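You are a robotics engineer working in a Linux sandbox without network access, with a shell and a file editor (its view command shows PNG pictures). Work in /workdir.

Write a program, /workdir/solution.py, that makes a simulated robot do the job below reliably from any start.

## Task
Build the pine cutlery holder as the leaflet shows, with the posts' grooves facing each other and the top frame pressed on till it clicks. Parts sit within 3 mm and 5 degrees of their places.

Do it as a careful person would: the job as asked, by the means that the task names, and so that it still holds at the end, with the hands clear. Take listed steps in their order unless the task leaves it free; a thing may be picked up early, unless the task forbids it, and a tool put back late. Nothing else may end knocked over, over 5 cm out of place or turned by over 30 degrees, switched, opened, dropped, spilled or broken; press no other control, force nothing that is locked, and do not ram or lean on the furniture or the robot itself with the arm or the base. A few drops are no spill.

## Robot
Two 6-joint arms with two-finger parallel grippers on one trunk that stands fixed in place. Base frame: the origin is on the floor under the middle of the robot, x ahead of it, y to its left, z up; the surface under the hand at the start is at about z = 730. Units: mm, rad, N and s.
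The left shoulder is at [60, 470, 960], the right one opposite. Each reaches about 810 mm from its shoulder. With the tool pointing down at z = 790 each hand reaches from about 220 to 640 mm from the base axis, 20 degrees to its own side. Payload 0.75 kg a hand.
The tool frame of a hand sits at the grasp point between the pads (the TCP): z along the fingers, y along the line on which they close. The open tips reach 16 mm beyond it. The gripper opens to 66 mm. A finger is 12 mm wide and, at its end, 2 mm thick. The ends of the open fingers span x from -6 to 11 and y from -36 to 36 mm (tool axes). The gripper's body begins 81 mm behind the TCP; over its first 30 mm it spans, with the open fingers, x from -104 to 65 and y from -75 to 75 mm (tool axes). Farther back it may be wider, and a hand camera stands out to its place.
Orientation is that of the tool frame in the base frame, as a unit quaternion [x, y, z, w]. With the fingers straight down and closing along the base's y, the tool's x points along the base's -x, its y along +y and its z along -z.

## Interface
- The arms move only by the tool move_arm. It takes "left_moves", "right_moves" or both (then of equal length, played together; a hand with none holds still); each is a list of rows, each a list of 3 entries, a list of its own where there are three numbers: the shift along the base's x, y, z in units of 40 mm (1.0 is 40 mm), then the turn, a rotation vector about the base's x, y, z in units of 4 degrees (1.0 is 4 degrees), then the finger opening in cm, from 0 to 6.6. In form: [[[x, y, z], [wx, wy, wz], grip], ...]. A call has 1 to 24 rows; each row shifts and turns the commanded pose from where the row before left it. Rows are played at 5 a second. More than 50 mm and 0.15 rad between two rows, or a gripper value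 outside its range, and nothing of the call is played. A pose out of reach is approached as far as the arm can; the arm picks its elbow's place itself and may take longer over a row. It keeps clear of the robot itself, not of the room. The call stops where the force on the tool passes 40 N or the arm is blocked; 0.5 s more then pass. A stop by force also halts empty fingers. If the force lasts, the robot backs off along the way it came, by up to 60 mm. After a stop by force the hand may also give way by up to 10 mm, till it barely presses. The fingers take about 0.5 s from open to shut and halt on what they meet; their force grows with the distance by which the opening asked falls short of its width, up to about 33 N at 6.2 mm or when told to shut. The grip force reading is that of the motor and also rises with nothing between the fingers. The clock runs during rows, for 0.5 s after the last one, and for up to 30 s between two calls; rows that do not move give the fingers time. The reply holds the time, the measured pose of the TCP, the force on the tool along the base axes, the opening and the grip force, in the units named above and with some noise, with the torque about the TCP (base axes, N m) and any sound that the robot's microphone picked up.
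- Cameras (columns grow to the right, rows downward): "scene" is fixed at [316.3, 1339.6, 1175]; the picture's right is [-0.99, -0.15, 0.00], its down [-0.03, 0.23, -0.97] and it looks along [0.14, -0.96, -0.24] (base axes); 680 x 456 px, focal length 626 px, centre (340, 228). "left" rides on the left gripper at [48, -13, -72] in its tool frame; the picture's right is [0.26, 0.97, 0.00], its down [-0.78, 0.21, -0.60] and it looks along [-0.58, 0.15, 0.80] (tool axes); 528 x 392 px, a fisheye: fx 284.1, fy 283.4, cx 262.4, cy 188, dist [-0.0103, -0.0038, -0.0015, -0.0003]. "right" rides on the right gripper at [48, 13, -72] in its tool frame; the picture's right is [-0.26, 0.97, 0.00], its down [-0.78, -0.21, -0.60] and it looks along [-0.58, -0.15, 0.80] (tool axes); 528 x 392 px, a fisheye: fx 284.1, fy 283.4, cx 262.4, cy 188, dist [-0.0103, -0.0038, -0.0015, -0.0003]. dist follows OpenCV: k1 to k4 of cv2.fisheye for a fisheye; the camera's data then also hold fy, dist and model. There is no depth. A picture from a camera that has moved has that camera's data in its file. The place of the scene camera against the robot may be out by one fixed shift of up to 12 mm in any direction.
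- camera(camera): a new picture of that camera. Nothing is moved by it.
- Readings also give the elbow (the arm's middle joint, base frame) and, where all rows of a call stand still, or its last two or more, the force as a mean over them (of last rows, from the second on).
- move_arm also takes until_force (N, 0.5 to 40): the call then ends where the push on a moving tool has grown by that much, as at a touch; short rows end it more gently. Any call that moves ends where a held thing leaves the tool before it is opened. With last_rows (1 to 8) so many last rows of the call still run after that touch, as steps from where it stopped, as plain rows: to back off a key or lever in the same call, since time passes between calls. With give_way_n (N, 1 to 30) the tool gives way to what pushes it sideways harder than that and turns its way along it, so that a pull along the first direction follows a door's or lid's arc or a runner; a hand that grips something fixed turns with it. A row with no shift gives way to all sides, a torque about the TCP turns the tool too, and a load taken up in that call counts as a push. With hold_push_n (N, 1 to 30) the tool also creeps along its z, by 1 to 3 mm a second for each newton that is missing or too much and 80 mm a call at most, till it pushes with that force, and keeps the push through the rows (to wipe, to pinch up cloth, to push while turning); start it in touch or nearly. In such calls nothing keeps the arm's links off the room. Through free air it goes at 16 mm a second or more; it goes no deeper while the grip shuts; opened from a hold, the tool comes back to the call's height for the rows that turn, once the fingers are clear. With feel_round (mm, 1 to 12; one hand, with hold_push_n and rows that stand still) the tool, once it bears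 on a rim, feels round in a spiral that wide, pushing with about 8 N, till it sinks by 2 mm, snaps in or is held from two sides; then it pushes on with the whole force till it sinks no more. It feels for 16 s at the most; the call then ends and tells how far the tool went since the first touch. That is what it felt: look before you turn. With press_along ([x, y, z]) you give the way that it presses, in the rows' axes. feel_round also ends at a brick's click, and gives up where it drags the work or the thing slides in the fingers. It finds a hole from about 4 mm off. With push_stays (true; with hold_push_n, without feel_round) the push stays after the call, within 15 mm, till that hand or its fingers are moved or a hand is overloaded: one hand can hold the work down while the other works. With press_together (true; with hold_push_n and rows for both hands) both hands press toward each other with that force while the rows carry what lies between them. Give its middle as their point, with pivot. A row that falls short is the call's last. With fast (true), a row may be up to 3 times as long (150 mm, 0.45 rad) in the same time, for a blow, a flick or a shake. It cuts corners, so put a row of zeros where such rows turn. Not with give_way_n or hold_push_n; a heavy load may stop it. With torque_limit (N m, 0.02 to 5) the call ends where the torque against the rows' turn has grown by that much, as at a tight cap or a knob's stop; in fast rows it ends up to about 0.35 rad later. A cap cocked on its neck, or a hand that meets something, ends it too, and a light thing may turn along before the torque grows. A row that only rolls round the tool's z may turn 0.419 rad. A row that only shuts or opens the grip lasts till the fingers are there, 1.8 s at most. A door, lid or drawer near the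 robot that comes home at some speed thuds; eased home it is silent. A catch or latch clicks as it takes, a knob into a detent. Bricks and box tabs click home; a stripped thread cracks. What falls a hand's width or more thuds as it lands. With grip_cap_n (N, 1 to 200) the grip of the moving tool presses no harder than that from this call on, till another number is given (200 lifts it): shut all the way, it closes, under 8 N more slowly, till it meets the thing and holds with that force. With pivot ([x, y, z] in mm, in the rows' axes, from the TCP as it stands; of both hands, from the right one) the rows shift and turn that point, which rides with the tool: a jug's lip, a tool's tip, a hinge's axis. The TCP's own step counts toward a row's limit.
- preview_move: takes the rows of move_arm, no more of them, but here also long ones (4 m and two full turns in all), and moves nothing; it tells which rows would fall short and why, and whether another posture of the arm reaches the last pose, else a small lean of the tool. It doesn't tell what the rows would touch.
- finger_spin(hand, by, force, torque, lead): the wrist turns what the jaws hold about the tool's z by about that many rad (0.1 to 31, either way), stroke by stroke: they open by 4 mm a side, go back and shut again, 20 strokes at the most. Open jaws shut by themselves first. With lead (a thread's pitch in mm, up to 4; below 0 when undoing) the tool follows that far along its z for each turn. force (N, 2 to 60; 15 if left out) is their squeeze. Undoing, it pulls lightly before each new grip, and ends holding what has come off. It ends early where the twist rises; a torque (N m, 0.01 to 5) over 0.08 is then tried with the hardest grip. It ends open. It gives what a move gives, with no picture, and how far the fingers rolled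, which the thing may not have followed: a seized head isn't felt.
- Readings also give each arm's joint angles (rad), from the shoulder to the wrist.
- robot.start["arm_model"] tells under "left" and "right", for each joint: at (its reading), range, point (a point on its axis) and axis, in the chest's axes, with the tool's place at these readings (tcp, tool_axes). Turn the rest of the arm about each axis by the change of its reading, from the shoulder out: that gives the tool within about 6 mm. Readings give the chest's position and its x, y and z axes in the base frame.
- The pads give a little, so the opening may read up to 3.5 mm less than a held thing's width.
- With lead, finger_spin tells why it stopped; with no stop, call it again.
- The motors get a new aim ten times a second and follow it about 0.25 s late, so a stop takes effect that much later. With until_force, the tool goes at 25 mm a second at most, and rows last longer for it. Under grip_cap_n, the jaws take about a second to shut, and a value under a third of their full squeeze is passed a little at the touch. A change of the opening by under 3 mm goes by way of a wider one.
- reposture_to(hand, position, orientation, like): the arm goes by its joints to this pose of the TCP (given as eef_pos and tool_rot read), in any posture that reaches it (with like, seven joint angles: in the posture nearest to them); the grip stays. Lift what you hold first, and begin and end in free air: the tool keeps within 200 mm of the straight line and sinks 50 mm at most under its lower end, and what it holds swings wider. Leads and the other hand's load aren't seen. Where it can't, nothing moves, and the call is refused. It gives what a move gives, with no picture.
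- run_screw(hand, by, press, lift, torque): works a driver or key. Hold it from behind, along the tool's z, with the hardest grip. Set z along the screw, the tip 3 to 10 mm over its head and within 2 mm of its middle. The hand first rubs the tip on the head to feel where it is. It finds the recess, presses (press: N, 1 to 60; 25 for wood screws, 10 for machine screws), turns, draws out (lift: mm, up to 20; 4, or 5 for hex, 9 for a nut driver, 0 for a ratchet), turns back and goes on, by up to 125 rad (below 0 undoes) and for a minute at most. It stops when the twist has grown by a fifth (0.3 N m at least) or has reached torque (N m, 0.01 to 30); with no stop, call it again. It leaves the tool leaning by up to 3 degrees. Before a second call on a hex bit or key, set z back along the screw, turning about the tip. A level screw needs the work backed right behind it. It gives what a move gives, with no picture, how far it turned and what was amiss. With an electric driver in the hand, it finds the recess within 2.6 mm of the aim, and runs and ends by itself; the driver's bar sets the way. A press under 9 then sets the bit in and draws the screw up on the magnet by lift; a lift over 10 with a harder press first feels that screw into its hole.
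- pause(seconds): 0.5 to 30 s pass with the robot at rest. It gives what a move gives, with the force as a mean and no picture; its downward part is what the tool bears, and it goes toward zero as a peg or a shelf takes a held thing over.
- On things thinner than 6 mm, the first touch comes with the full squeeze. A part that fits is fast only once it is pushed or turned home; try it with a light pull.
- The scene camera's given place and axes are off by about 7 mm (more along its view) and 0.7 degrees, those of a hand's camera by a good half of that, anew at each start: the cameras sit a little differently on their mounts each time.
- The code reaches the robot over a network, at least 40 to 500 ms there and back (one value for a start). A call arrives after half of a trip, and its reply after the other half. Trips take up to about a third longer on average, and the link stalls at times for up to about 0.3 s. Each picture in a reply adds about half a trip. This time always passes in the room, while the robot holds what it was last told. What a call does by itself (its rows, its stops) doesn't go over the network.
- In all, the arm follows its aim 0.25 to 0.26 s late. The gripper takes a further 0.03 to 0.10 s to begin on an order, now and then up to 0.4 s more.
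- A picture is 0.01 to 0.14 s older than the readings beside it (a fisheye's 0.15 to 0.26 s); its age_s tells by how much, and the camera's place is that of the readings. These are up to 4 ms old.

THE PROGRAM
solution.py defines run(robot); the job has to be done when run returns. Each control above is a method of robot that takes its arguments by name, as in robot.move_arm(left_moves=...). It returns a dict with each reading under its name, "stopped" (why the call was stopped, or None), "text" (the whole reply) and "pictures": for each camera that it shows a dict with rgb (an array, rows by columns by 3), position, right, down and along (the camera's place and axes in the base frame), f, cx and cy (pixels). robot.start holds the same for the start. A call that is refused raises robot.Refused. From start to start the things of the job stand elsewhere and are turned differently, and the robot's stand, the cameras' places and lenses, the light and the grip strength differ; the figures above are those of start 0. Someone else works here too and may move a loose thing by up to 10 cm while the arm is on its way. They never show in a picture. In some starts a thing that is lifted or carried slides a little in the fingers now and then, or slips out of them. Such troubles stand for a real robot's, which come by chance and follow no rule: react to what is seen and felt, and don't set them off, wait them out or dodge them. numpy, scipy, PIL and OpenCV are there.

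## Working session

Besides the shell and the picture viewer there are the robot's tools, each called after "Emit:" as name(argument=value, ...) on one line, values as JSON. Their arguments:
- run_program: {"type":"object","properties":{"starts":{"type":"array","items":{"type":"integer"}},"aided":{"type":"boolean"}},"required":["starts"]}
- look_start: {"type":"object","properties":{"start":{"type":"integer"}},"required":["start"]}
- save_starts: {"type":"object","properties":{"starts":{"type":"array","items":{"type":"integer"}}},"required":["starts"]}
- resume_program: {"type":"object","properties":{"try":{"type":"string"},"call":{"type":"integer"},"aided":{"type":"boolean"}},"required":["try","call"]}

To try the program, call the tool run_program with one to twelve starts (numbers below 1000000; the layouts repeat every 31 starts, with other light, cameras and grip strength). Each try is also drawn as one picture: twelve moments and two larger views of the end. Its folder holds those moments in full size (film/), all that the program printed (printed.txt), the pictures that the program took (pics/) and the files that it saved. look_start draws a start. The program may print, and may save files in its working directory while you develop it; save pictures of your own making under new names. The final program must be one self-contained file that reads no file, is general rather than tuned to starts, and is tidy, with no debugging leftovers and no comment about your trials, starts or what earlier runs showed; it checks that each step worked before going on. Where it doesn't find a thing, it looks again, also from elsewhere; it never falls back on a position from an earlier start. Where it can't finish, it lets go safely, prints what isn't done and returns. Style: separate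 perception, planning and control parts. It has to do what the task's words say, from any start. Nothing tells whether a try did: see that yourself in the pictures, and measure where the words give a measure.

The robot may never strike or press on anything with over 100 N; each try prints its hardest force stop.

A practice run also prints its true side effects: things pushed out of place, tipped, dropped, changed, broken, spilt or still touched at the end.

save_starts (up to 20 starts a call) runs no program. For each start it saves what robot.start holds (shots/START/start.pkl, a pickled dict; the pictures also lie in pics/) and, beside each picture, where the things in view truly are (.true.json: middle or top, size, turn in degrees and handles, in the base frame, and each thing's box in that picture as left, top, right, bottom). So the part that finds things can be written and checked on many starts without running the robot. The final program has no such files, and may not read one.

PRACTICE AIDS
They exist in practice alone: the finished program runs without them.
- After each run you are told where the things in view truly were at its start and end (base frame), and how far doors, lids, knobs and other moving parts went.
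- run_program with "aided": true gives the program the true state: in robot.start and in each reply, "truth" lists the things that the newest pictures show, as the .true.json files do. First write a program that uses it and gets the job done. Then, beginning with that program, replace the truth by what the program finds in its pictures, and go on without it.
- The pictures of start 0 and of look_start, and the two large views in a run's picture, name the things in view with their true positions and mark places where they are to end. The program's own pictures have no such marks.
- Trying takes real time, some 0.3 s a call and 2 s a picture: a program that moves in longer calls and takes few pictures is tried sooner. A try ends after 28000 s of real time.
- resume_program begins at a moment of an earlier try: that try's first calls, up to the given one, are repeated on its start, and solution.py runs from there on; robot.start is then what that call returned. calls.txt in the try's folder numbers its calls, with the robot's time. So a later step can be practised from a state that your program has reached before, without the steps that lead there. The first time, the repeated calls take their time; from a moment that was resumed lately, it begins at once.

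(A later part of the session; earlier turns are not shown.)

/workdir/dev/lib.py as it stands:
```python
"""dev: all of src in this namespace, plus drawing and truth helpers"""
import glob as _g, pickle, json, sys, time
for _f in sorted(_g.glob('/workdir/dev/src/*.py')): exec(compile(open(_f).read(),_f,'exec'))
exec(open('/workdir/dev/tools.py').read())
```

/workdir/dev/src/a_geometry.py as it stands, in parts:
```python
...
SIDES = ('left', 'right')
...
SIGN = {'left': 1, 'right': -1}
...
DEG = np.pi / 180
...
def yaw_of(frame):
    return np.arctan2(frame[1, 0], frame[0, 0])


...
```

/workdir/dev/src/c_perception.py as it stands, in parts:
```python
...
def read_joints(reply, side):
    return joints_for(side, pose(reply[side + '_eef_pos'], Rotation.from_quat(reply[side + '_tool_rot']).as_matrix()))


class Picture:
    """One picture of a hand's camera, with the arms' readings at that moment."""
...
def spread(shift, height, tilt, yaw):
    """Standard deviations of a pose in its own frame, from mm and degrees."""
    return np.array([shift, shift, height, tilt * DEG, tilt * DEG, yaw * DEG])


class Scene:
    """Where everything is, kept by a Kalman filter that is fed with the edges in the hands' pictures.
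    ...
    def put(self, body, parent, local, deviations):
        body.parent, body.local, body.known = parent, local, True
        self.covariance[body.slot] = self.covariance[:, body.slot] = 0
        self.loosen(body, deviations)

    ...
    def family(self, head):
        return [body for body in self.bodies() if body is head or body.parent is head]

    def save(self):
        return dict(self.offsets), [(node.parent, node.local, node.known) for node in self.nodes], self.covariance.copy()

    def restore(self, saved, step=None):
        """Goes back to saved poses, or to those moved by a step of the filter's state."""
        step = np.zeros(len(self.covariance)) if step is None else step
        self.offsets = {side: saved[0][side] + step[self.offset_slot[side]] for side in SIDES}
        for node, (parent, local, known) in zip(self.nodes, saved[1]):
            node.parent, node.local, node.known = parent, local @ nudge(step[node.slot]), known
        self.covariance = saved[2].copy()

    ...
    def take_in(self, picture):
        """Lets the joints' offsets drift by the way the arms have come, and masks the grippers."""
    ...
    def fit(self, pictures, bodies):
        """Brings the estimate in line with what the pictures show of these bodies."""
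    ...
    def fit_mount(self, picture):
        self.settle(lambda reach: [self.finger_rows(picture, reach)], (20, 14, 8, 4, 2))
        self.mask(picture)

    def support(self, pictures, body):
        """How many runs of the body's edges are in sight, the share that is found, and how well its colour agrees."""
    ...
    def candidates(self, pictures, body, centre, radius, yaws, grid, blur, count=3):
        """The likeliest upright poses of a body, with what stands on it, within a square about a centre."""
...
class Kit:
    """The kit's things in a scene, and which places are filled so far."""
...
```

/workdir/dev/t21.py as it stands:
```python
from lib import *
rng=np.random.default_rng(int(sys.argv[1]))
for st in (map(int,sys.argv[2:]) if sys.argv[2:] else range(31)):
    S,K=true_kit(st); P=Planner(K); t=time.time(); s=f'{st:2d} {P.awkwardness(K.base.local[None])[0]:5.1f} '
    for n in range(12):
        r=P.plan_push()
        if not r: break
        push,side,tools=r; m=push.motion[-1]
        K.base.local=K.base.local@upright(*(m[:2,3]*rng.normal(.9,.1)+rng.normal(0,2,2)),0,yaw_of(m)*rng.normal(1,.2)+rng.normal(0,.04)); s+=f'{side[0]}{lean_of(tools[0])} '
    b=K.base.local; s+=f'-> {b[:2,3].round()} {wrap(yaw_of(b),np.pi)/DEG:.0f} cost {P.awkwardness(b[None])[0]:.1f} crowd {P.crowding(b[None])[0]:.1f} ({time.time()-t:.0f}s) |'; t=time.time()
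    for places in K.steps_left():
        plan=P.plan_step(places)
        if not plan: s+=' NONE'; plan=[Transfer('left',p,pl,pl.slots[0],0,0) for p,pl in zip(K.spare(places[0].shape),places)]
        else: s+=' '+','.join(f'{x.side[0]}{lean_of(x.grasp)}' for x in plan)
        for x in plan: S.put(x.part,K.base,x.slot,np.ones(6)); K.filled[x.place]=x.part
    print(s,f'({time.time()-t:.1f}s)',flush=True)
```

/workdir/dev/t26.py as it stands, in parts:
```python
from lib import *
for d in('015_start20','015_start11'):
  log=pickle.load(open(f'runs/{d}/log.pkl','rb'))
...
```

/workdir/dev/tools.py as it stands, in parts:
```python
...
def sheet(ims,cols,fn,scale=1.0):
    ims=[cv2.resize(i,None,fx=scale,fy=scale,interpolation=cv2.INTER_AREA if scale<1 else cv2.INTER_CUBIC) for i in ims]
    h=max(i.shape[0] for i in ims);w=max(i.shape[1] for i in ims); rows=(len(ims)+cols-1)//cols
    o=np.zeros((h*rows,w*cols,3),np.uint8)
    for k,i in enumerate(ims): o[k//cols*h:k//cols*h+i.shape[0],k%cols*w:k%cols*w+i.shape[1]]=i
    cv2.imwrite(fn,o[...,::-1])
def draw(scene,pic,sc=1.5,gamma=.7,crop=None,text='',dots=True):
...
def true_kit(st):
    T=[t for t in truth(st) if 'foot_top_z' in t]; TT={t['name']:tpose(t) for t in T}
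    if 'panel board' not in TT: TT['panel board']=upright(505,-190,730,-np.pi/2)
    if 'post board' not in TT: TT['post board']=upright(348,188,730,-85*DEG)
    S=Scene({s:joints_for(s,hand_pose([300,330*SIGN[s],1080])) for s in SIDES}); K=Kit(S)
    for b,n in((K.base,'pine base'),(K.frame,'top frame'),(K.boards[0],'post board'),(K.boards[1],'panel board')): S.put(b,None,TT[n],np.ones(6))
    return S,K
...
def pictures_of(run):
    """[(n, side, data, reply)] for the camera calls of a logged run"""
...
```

View /workdir/view/a.png

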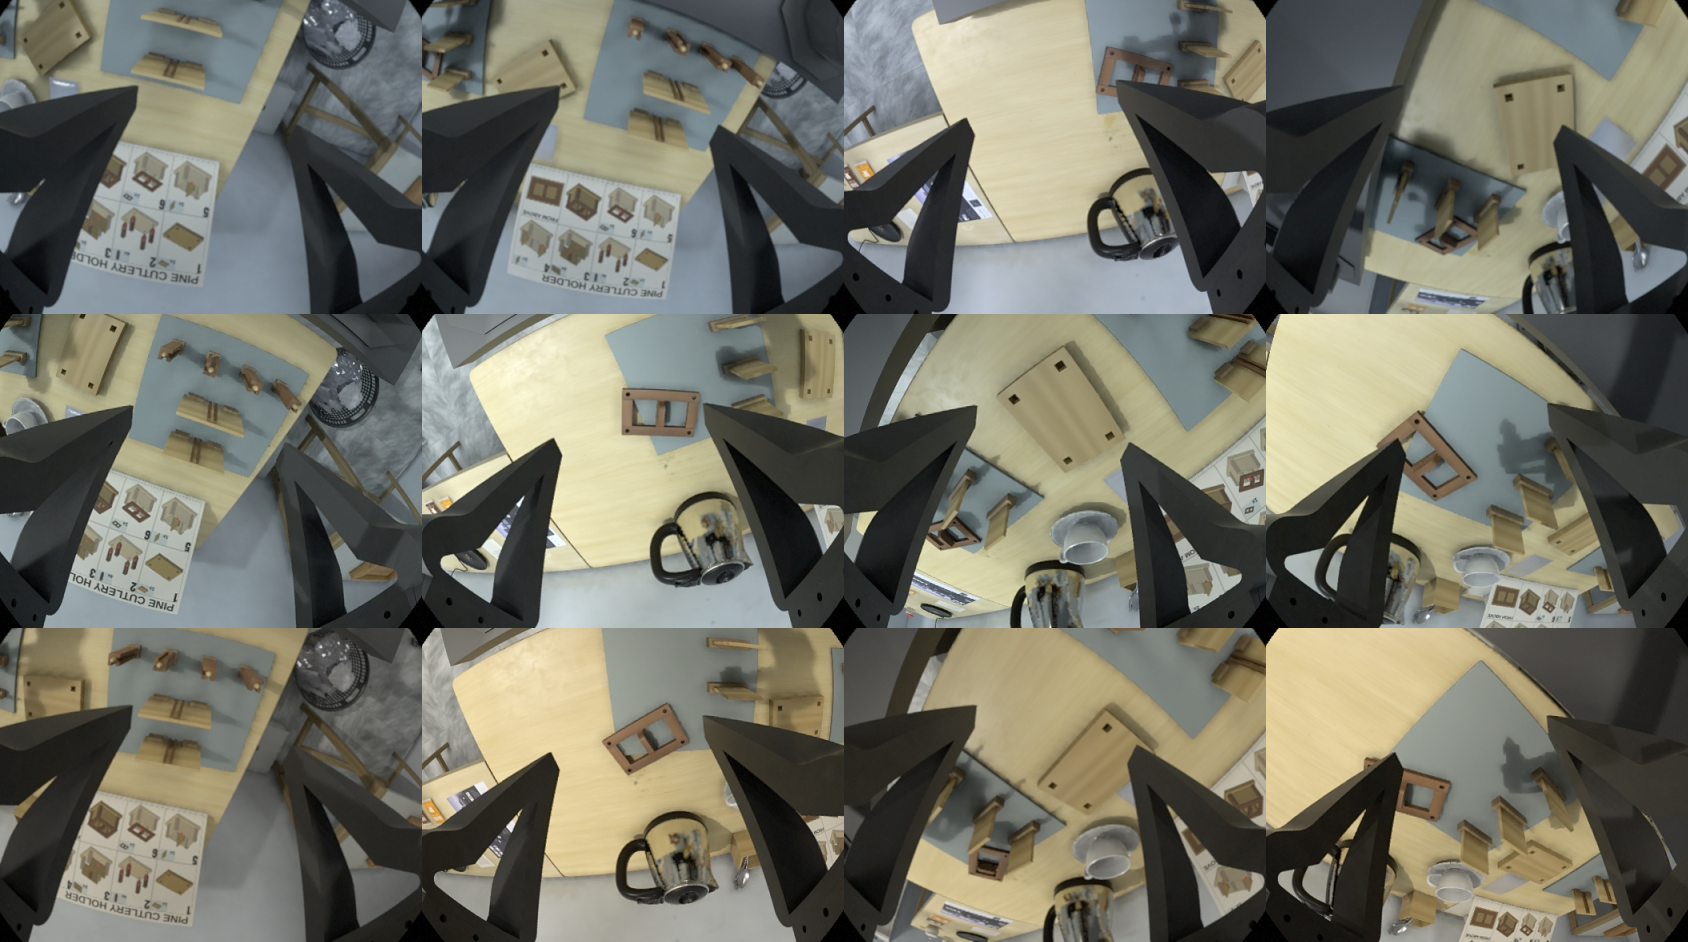

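```bash
cd /workdir/dev; cat > t28.py <<'EOF'
from lib import *
ims=[]
for r,k in [('015_start11',2),('015_start12',1),('015_start3',1),('015_start20',1),('015_start11',0)]:
    n,side,d,o=pictures_of(r)[k]; st=int(r.split('start')[1])
    S=Scene({s:read_joints(o,s) for s in SIDES}); K=Kit(S); p=Picture(d,o,side); S.take_in(p); S.fit_mount(p); b=K.boards[SIDES.index(side)]
    T=true_kit(st)[1].boards[SIDES.index(side)].local; print(r,'true',T[:2,3],round(yaw_of(T)/DEG))
    saved=S.save(); t=time.time()
    for c in S.candidates([p],b,np.array([420,280*SIGN[side],730.]),180,np.arange(0,360,10)*DEG,20,6,count=5)+[T]:
        S.restore(saved); S.put(b,None,c,spread(12,.3,.1,5)); S.fit([p],S.family(b))
        sup=np.array([S.support([p],m) for m in S.family(b)]); runs,e,ti=sup.T
        print('  ',c[:2,3],round(yaw_of(c)/DEG),'->',b.local[:2,3].round(),round(yaw_of(b.local)/DEG),f'{runs.sum():.0f} {runs@e/runs.sum():.2f} {runs@ti/runs.sum():.2f} |',' '.join(f'{a:.0f}/{x:.2f}/{y:.2f}' for a,x,y in sup),(S.offsets[side]/DEG).round(1))
    ims.append(draw(S,p,1.3))
sheet(ims,3,'../view/a.png',.9)
EOF
python t28.py
```

```text
015_start11 true [ 300. -243.] -93
   [ 240. -260.] -90 -> [ 227. -241.] -96 132 0.79 0.84 | 47/0.66/0.86 0/0.00/0.00 40/0.95/0.70 45/0.78/0.94 [-0.2  0.2 -0.   1.3  0.8  0.1]
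   [ 320. -280.] -90 -> [ 313. -250.] -96 138 0.91 0.83 | 46/1.00/0.81 40/0.95/0.70 45/0.78/0.94 7/0.86/1.00 [-0.3  0.1  0.   1.4  0.8  0.5]
   [ 320. -140.] 90 -> [ 318. -105.] 84 130 0.68 0.73 | 32/0.19/0.34 7/0.71/1.00 45/0.76/0.94 46/0.96/0.75 [-0.3 -0.1 -0.4  0.8  2.1 -0.2]
   [ 240. -120.] 90 -> [233. -95.] 84 132 0.62 0.71 | 41/0.12/0.41 45/0.76/0.96 46/0.93/0.73 0/0.00/0.00 [-0.2 -0.1 -0.5  0.8  2.2 -0.4]
   [ 340. -140.] 70 -> [ 345. -135.] 81 123 0.44 0.67 | 34/0.15/0.41 4/0.75/1.00 45/0.36/0.64 40/0.75/0.90 [-0.2 -0.1 -0.   1.9  0.3  2.9]
   [ 300. -243.] -93 -> [ 302. -244.] -95 143 0.88 0.84 | 46/0.89/0.81 45/0.98/0.76 45/0.78/0.93 7/0.86/1.00 [ 0.1  0.1  0.2  1.7  1.1 -1.1]
015_start12 true [ 365. -200.] -85
   [ 280. -220.] -90 -> [ 275. -203.] -84 123 0.77 0.86 | 39/0.54/0.88 0/0.00/0.00 39/0.92/0.90 45/0.84/0.81 [-0.3 -0.2 -0.2  3.   1.2  2.4]
   [ 380. -220.] -80 -> [ 359. -195.] -84 140 0.89 0.85 | 43/0.91/0.84 39/0.92/0.90 45/0.84/0.80 13/0.85/0.95 [-0.5 -0.1 -0.2  3.2  1.2  2.6]
   [ 300. -240.] -70 -> [ 270. -208.] -80 120 0.78 0.85 | 39/0.56/0.83 0/0.00/0.00 36/0.94/0.94 45/0.84/0.80 [-0.4 -0.2 -0.3  2.6  1.2 -1.6]
   [ 260. -100.] 110 -> [262. -82.] 104 138 0.36 0.62 | 48/0.10/0.45 45/0.49/0.53 45/0.49/0.88 0/0.00/0.00 [-0.  -0.3 -0.1  1.2 -1.9 -3.7]
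   [ 280. -100.] 90 -> [275. -86.] 95 130 0.48 0.69 | 45/0.04/0.43 45/0.62/0.74 40/0.82/0.92 0/0.00/0.00 [-0.3 -0.2 -0.4 -0.2  1.2  2.8]
   [ 365. -200.] -85 -> [ 357. -192.] -84 141 0.89 0.85 | 43/0.91/0.84 40/0.95/0.90 45/0.84/0.80 13/0.85/0.95 [-0.2 -0.1 -0.2  3.3  1.2  2. ]
015_start3 true [ 355. -230.] -98
   [ 280. -240.] -100 -> [ 272. -213.] -100 124 0.81 0.89 | 40/0.68/0.99 0/0.00/0.00 39/0.92/0.81 45/0.84/0.88 [-0.3 -0.   0.1  2.1  0.7  0.2]
   [ 360. -240.] -100 -> [ 355. -228.] -101 124 0.87 0.87 | 40/0.88/0.85 39/0.90/0.88 45/0.84/0.88 0/0.00/0.00 [-0.2 -0.   0.   2.2  0.8  0.9]
   [ 380. -100.] 90 -> [375. -75.] 82 135 0.60 0.69 | 51/0.16/0.38 0/0.00/0.00 45/0.80/0.90 39/0.95/0.83 [-0.2 -0.   0.3  2.4  0.3 -0.8]
   [ 400. -120.] 70 -> [ 392. -106.] 74 140 0.54 0.72 | 50/0.24/0.36 0/0.00/0.00 45/0.76/0.89 45/0.67/0.96 [-0.4  0.4  0.7  1.1  1.   4.4]
   [ 340. -240.] -120 -> [ 358. -232.] -104 124 0.89 0.86 | 40/0.85/0.85 39/0.95/0.85 45/0.87/0.87 0/0.00/0.00 [-0.2 -0.2  0.2  2.3  0.9  4.4]
   [ 355. -230.] -98 -> [ 352. -226.] -100 124 0.87 0.86 | 40/0.88/0.85 39/0.90/0.86 45/0.84/0.88 0/0.00/0.00 [-0.1  0.   0.   2.2  0.8 -0. ]
015_start20 true [ 307. -205.] -91
   [ 280. -200.] -90 -> [ 294. -206.] -85 127 0.88 0.93 | 39/0.90/0.82 0/0.00/0.00 43/0.93/0.97 45/0.82/1.00 [ 0.1 -0.2 -0.  -0.4 -0.3 -0.1]
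   [ 360. -200.] -100 -> [ 384. -203.] -87 133 0.73 0.85 | 42/0.45/0.64 43/0.95/0.97 45/0.80/1.00 3/0.33/0.00 [ 0.1 -0.4 -0.  -0.7 -0.2  1.5]
   [ 380. -200.] -80 -> [ 382. -201.] -84 132 0.71 0.84 | 42/0.43/0.63 42/0.95/0.95 45/0.78/1.00 3/0.33/0.00 [ 0.1 -0.1 -0.2 -1.1 -0.7 -1.6]
   [ 320. -220.] -70 -> [ 296. -209.] -84 127 0.88 0.93 | 39/0.90/0.82 0/0.00/0.00 43/0.95/0.97 45/0.80/1.00 [-0.2  0.  -0.2 -0.8 -0.4 -2.1]
   [ 240. -200.] -120 -> [ 245. -184.] -97 116 0.30 0.90 | 37/0.24/0.74 0/0.00/0.00 34/0.50/0.96 45/0.20/1.00 [-0.4  0.7  1.3  4.8  2.3  6. ]
   [ 307. -205.] -91 -> [ 302. -206.] -87 127 0.88 0.93 | 39/0.90/0.82 0/0.00/0.00 43/0.95/0.97 45/0.80/1.00 [-0.1 -0.  -0.2 -0.6 -0.4  1.8]
015_start11 true [309. 289.] -90
   [460. 100.] 110 -> [477. 100.] 115 245 0.21 0.37 | 62/0.15/0.26 0/0.00/0.00 0/0.00/0.00 0/0.00/0.00 72/0.00/0.00 28/0.07/0.00 83/0.49/0.91 [ 0.3 -1.3 -1.8 -3.7 -2.6 -6. ]
   [520. 100.] -30 -> [522. 111.] -45 378 0.33 0.02 | 63/0.13/0.13 145/0.43/0.00 89/0.48/0.00 52/0.17/0.00 18/0.06/0.00 11/0.00/0.00 0/0.00/0.00 [ 0.1 -1.2 -2.1 -3.7  0.9  1.1]
   [460. 100.] 130 -> [482. 111.] 122 304 0.31 0.34 | 62/0.18/0.28 0/0.00/0.00 0/0.00/0.00 0/0.00/0.00 92/0.00/0.00 31/0.13/0.00 119/0.67/0.72 [ 0.4 -1.  -1.1 -3.7 -3.9 -4.2]
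   [460. 100.] 90 -> [459.  88.] 79 326 0.17 0.29 | 49/0.16/0.24 80/0.28/0.00 61/0.05/0.00 0/0.00/0.00 0/0.00/0.00 65/0.15/0.27 71/0.17/0.93 [-0.4  0.1  0.2 -3.4 -1.4  6.2]
   [560. 100.] -160 -> [578.  93.] -173 58 0.36 0.00 | 58/0.36/0.00 0/0.00/0.00 0/0.00/0.00 0/0.00/0.00 0/0.00/0.00 0/0.00/0.00 0/0.00/0.00 [-0.2 -0.3  0.  -0.4  3.3  3.8]
   [309. 289.] -90 -> [312. 292.] -92 271 0.74 0.91 | 41/1.00/0.95 0/0.00/0.00 0/0.00/0.00 0/0.00/0.00 0/0.00/0.00 115/0.50/0.88 115/0.88/0.93 [ 0.   0.6  1.  -1.9 -3.6  0.7]
```

View /workdir/view/a.png

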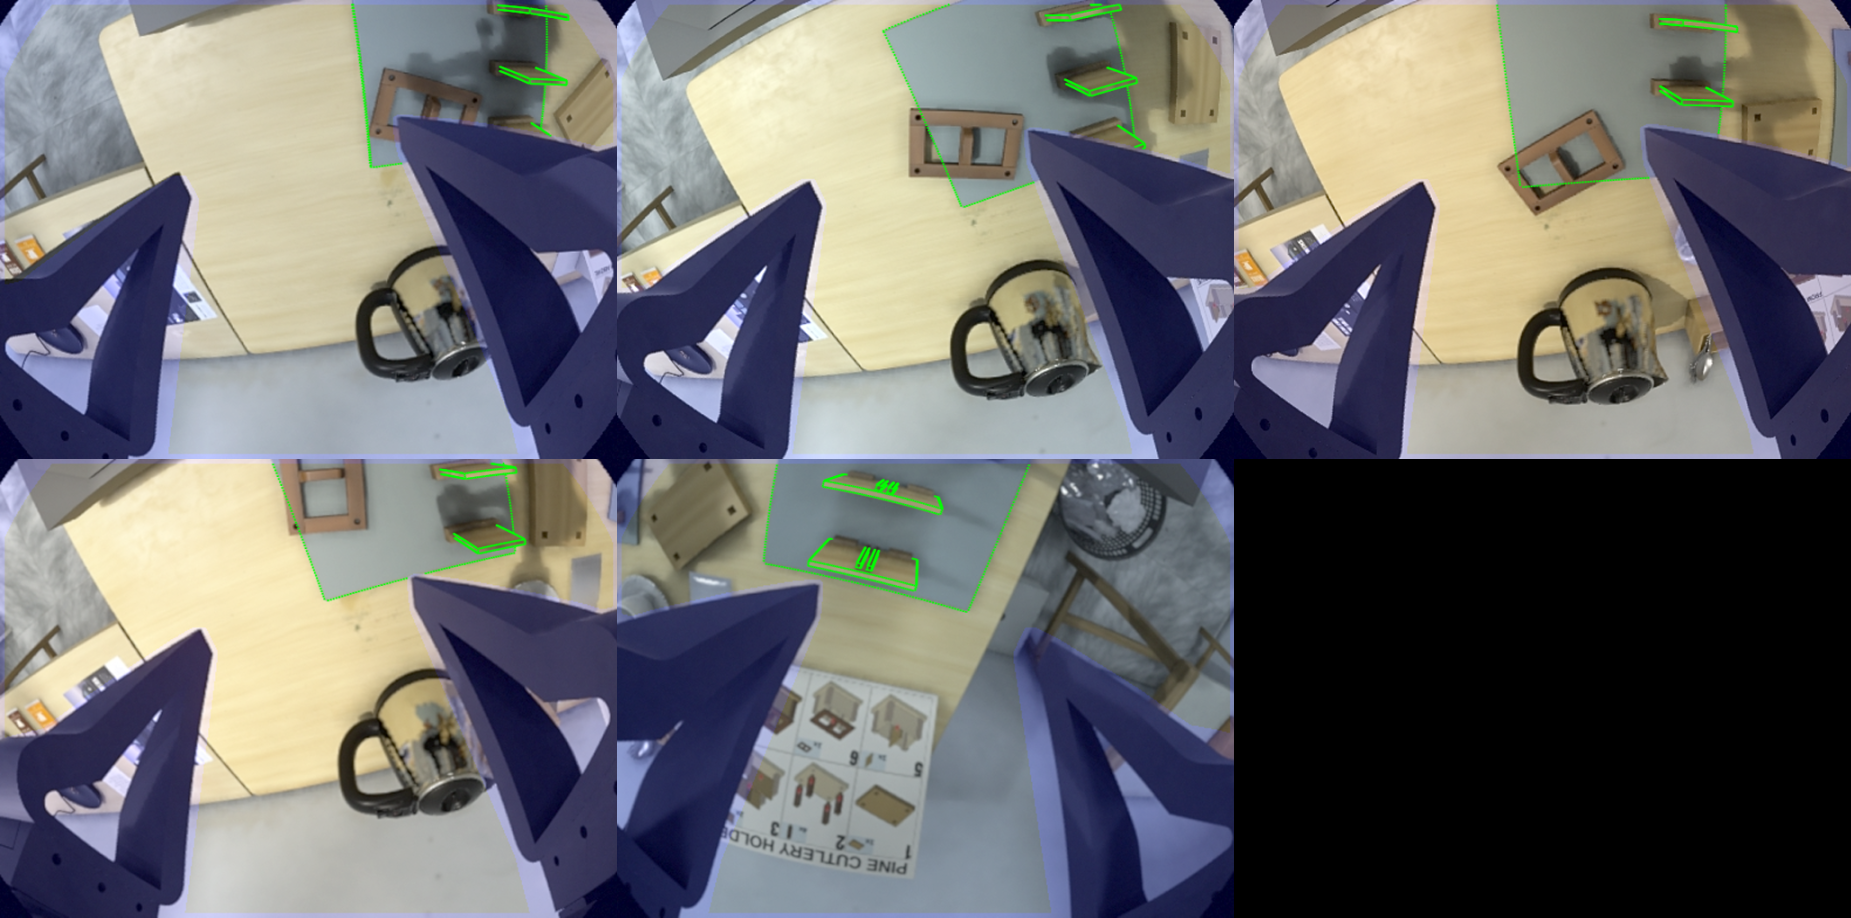

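```bash
cd /workdir/dev; (python t21.py 0 $(seq 0 15) > /tmp/p1.txt &  python t21.py 0 $(seq 16 30) > /tmp/p2.txt; wait); cat /tmp/p1.txt /tmp/p2.txt | cut -c1-170; python - <<'EOF'
from lib import *
for st in range(31):
    S,K=true_kit(st); print(st,*[f'{b.local[0,3]:.0f},{b.local[1,3]:.0f},{yaw_of(b.local)/DEG:.0f}' for b in (*K.boards,K.base,K.frame)],end=' | ' if st%2==0 else '\n')
EOF
```

```text
 0  29.3 l10 l0 l-10 l0 -> [373.  33.] -86 cost 4.3 crowd 0.0 (4s) | l15,l5,l0,l0 l0,l0 NONE r-15 r15 (0.2s)
 1  41.7 r0 r10 r10 -> [370. -89.] -88 cost 6.3 crowd 0.0 (3s) | l15,l5,r30,r15 l25,l10 r0,r-5 r-5 r0 (0.1s)
 2   7.1 r20 r0 r10 r0 r0 -> [317. -38.] 88 cost 1.8 crowd 0.0 (4s) | l15,l0,l0,r20 l5,l0 r5,r-5 r-5 r0 (0.1s)
 3  10.9 l20 r0 l0 l-20 -> [314.  25.] -33 cost 0.8 crowd 0.0 (4s) | l10,l0,l0,l0 l0,l0 r5,r5 r5 r5 (0.1s)
 4   2.2 l0 -> [249.  43.] -0 cost 0.6 crowd 0.0 (1s) | l0,l0,l0,l0 l0,l0 r5,r0 r0 r0 (0.1s)
 5  32.8 r20 r10 r0 r30 r-20 r0 r0 r-10 -> [379. -79.] -86 cost 6.7 crowd 0.6 (7s) | l10,l5,r35,r15 l25,l10 r5,r-5 r-5 r0 (0.1s)
 6  80.5 r30 r20 r10 r0 r0 r0 -> [354. -61.] -86 cost 3.7 crowd 0.2 (6s) | l25,l5,l0,r20 l10,l5 r5,r-5 r-5 r0 (0.1s)
 7  60.0 r40 l30 l10 r10 -> [357.  14.] -29 cost 1.5 crowd 0.1 (5s) | l15,l10,l0,l0 l0,l0 r5,r5 r5 r5 (0.1s)
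 8  90.3 r0 l30 r0 l20 r40 -> [462.   4.] -45 cost 9.6 crowd 0.2 (6s) | l30,l30,l0,l0 l10,l10 r25,r20 r20 r20 (0.1s)
 9   4.1 r0 r0 r0 -> [301. -34.] 84 cost 1.6 crowd 0.2 (3s) | l10,l0,l0,r15 l5,l0 r5,r-5 r-5 r0 (0.1s)
10   7.2 r10 r0 r0 -> [250. -55.] -9 cost 1.4 crowd 0.3 (3s) | l5,l0,l0,r0 l10,l0 r-5,r-5 r-5 r0 (0.1s)
11   3.0 l0 r10 -> [305.  16.] -20 cost 0.7 crowd 0.0 (2s) | l10,l0,l0,l0 l0,l0 r5,r0 r0 r0 (0.1s)
12   5.1 l0 l10 -> [315.  38.] -6 cost 1.4 crowd 0.0 (3s) | l5,l0,l0,l0 l0,l0 r-10,r0 r5 r5 (0.1s)
13  43.5 r20 r20 r0 r10 r0 r20 -> [362. -63.] 88 cost 6.6 crowd 0.0 (7s) | l25,l10,l0,r25 l25,l5 r5,r-5 r-5 r0 (0.1s)
14  42.2 l30 l30 l0 l20 -> [387.  36.] 7 cost 4.5 crowd 0.0 (4s) | l15,l0,l0,l0 l5,l0 l25,r5 r-15 r15 (0.1s)
15  13.4 r0 r10 -> [312.  -4.] -7 cost 1.0 crowd 0.0 (2s) | l15,l0,l0,l0 l5,l0 r5,r-5 r0 r0 (0.1s)
16 156.8 r20 r10 -> [401. -62.] -30 cost 103.0 crowd 0.1 (3s) | l30,l10,l0,r20 NONE r0,r0 r0 r0 (0.1s)
17 196.9 l40 l30 l30 l20 l0 -> [465.  49.] -28 cost 10.6 crowd 0.0 (6s) | l25,l20,l0,l0 l5,l0 r30,r25 r30 r25 (0.1s)
18  10.5 l10 l10 l10 -> [304.  26.] 2 cost 1.1 crowd 0.0 (3s) | l5,l0,l0,l0 l0,l0 r-10,r0 r0 r0 (0.1s)
19  81.8 l10 l10 -> [462.  59.] -34 cost 10.1 crowd 0.3 (3s) | l20,l15,l0,l0 l5,l0 r30,r30 r30 r30 (0.1s)
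20   2.3 l10 l10 -> [257.  25.] -16 cost 0.4 crowd 0.0 (2s) | l0,l0,l0,l0 l0,l0 r0,r0 r0 r0 (0.1s)
21 138.6 r0 r30 r30 r40 r20 r0 r10 r0 r10 r0 r0 r0 -> [461. -75.] 89 cost 30.7 crowd 0.0 (11s) | l45,l30,l15,r35 NONE r-20,r-5 r5 r5 (0.1s)
22  23.8 r0 r0 -> [291. -37.] -3 cost 1.7 crowd 0.0 (2s) | l5,l0,l0,r10 l10,l0 r-5,r-5 r-5 r0 (0.1s)
23  44.2 r0 l20 -> [315.  -2.] 4 cost 1.1 crowd 0.0 (2s) | l10,l0,l0,l0 l5,l0 r5,r-5 r0 r0 (0.1s)
24 151.1 r10 l40 l30 l30 r10 l20 r0 l20 r0 r40 r0 l20 -> [581. -38.] -14 cost 119.0 crowd 0.0 (17s) | NONE NONE NONE NONE NONE (0.1s)
25  27.3 r0 l10 r0 -> [365.   7.] -46 cost 1.9 crowd 0.2 (3s) | l15,l15,l0,l0 l0,l0 r5,r5 r5 r5 (0.1s)
26  11.7 l30 l10 l-20 -> [320.   7.] -62 cost 1.2 crowd 0.0 (3s) | l10,l10,l0,l0 l0,l0 r5,r-5 r0 r0 (0.1s)
27  19.8 r10 r10 r0 r0 r0 r0 -> [333. -80.] -82 cost 2.9 crowd 0.1 (6s) | l5,l0,r20,r5 l10,l5 r-5,r-5 r-5 r0 (0.1s)
28  12.7 r0 r0 r0 r20 -> [273. -77.] -88 cost 1.7 crowd 0.7 (4s) | l20,l0,l0,r5 l5,l0 r-5,r-5 r-5 r-5 (0.1s)
29   7.1 r10 -> [303. -27.] -86 cost 1.6 crowd 0.0 (1s) | l20,l10,l0,l0 l0,l0 r5,r-5 r-5 r0 (0.1s)
30  11.5 r10 r0 r10 -> [347. -11.] -5 cost 2.3 crowd 0.0 (3s) | l20,l5,l0,l0 l5,l0 r5,r-5 r0 r0 (0.1s)
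0 479,362,-90 459,-197,-86 480,100,98 369,-272,-107 | 1 462,148,-90 447,-436,-93 470,-154,118 360,-480,-94
2 394,202,-89 405,-340,-90 428,-59,-43 436,-494,67 | 3 408,306,-86 355,-230,-98 457,28,-89 446,-329,109
4 313,312,-93 297,-232,-94 307,54,-152 353,-370,-171 | 5 471,151,-87 455,-340,-90 468,-100,158 416,-437,106
6 450,172,-91 447,-381,-84 522,-74,10 411,-493,-131 | 7 429,268,-89 403,-308,-92 496,-8,76 519,-358,-154
8 514,251,-89 505,-290,-90 532,-41,3 581,-331,17 | 9 392,199,-90 355,-340,-90 360,-67,102 428,-389,177
10 302,154,-92 309,-331,-89 382,-103,-4 418,-400,164 | 11 309,289,-90 300,-243,-93 379,22,129 359,-309,-111
12 401,364,-86 365,-200,-85 386,93,173 416,-304,71 | 13 513,163,-94 453,-385,-97 497,-101,-37 382,-487,-84
14 440,331,-91 457,-175,-82 523,66,-173 418,-268,-162 | 15 406,223,-90 355,-326,-91 359,-62,3 438,-407,-62
16 506,138,-106 452,-399,-94 523,-130,171 470,-507,40 | 17 527,336,-86 505,-190,-90 562,65,37 572,-254,-54
18 365,295,-87 361,-247,-87 413,41,25 310,-302,-22 | 19 518,362,-94 505,-190,-90 497,90,8 444,-247,6
20 333,336,-108 307,-205,-91 365,34,172 275,-299,166 | 21 514,161,-88 502,-357,-90 535,-110,-159 455,-453,164
22 348,188,-85 361,-355,-89 347,-68,23 360,-491,-156 | 23 365,210,-86 364,-329,-94 412,-76,22 473,-391,133
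24 539,240,-90 507,-276,-97 566,-14,-165 452,-303,-176 | 25 417,269,-93 421,-282,-95 422,-1,24 354,-370,142
26 370,290,-76 355,-240,-90 455,8,93 309,-283,161 | 27 392,155,-90 415,-405,-82 460,-94,-177 461,-495,139
28 391,149,-90 357,-399,-88 389,-122,-92 300,-510,132 | 29 380,234,-95 352,-308,-90 369,-32,74 462,-369,142
30 435,194,-96 415,-351,-83 403,-77,163 536,-384,21 | 
```

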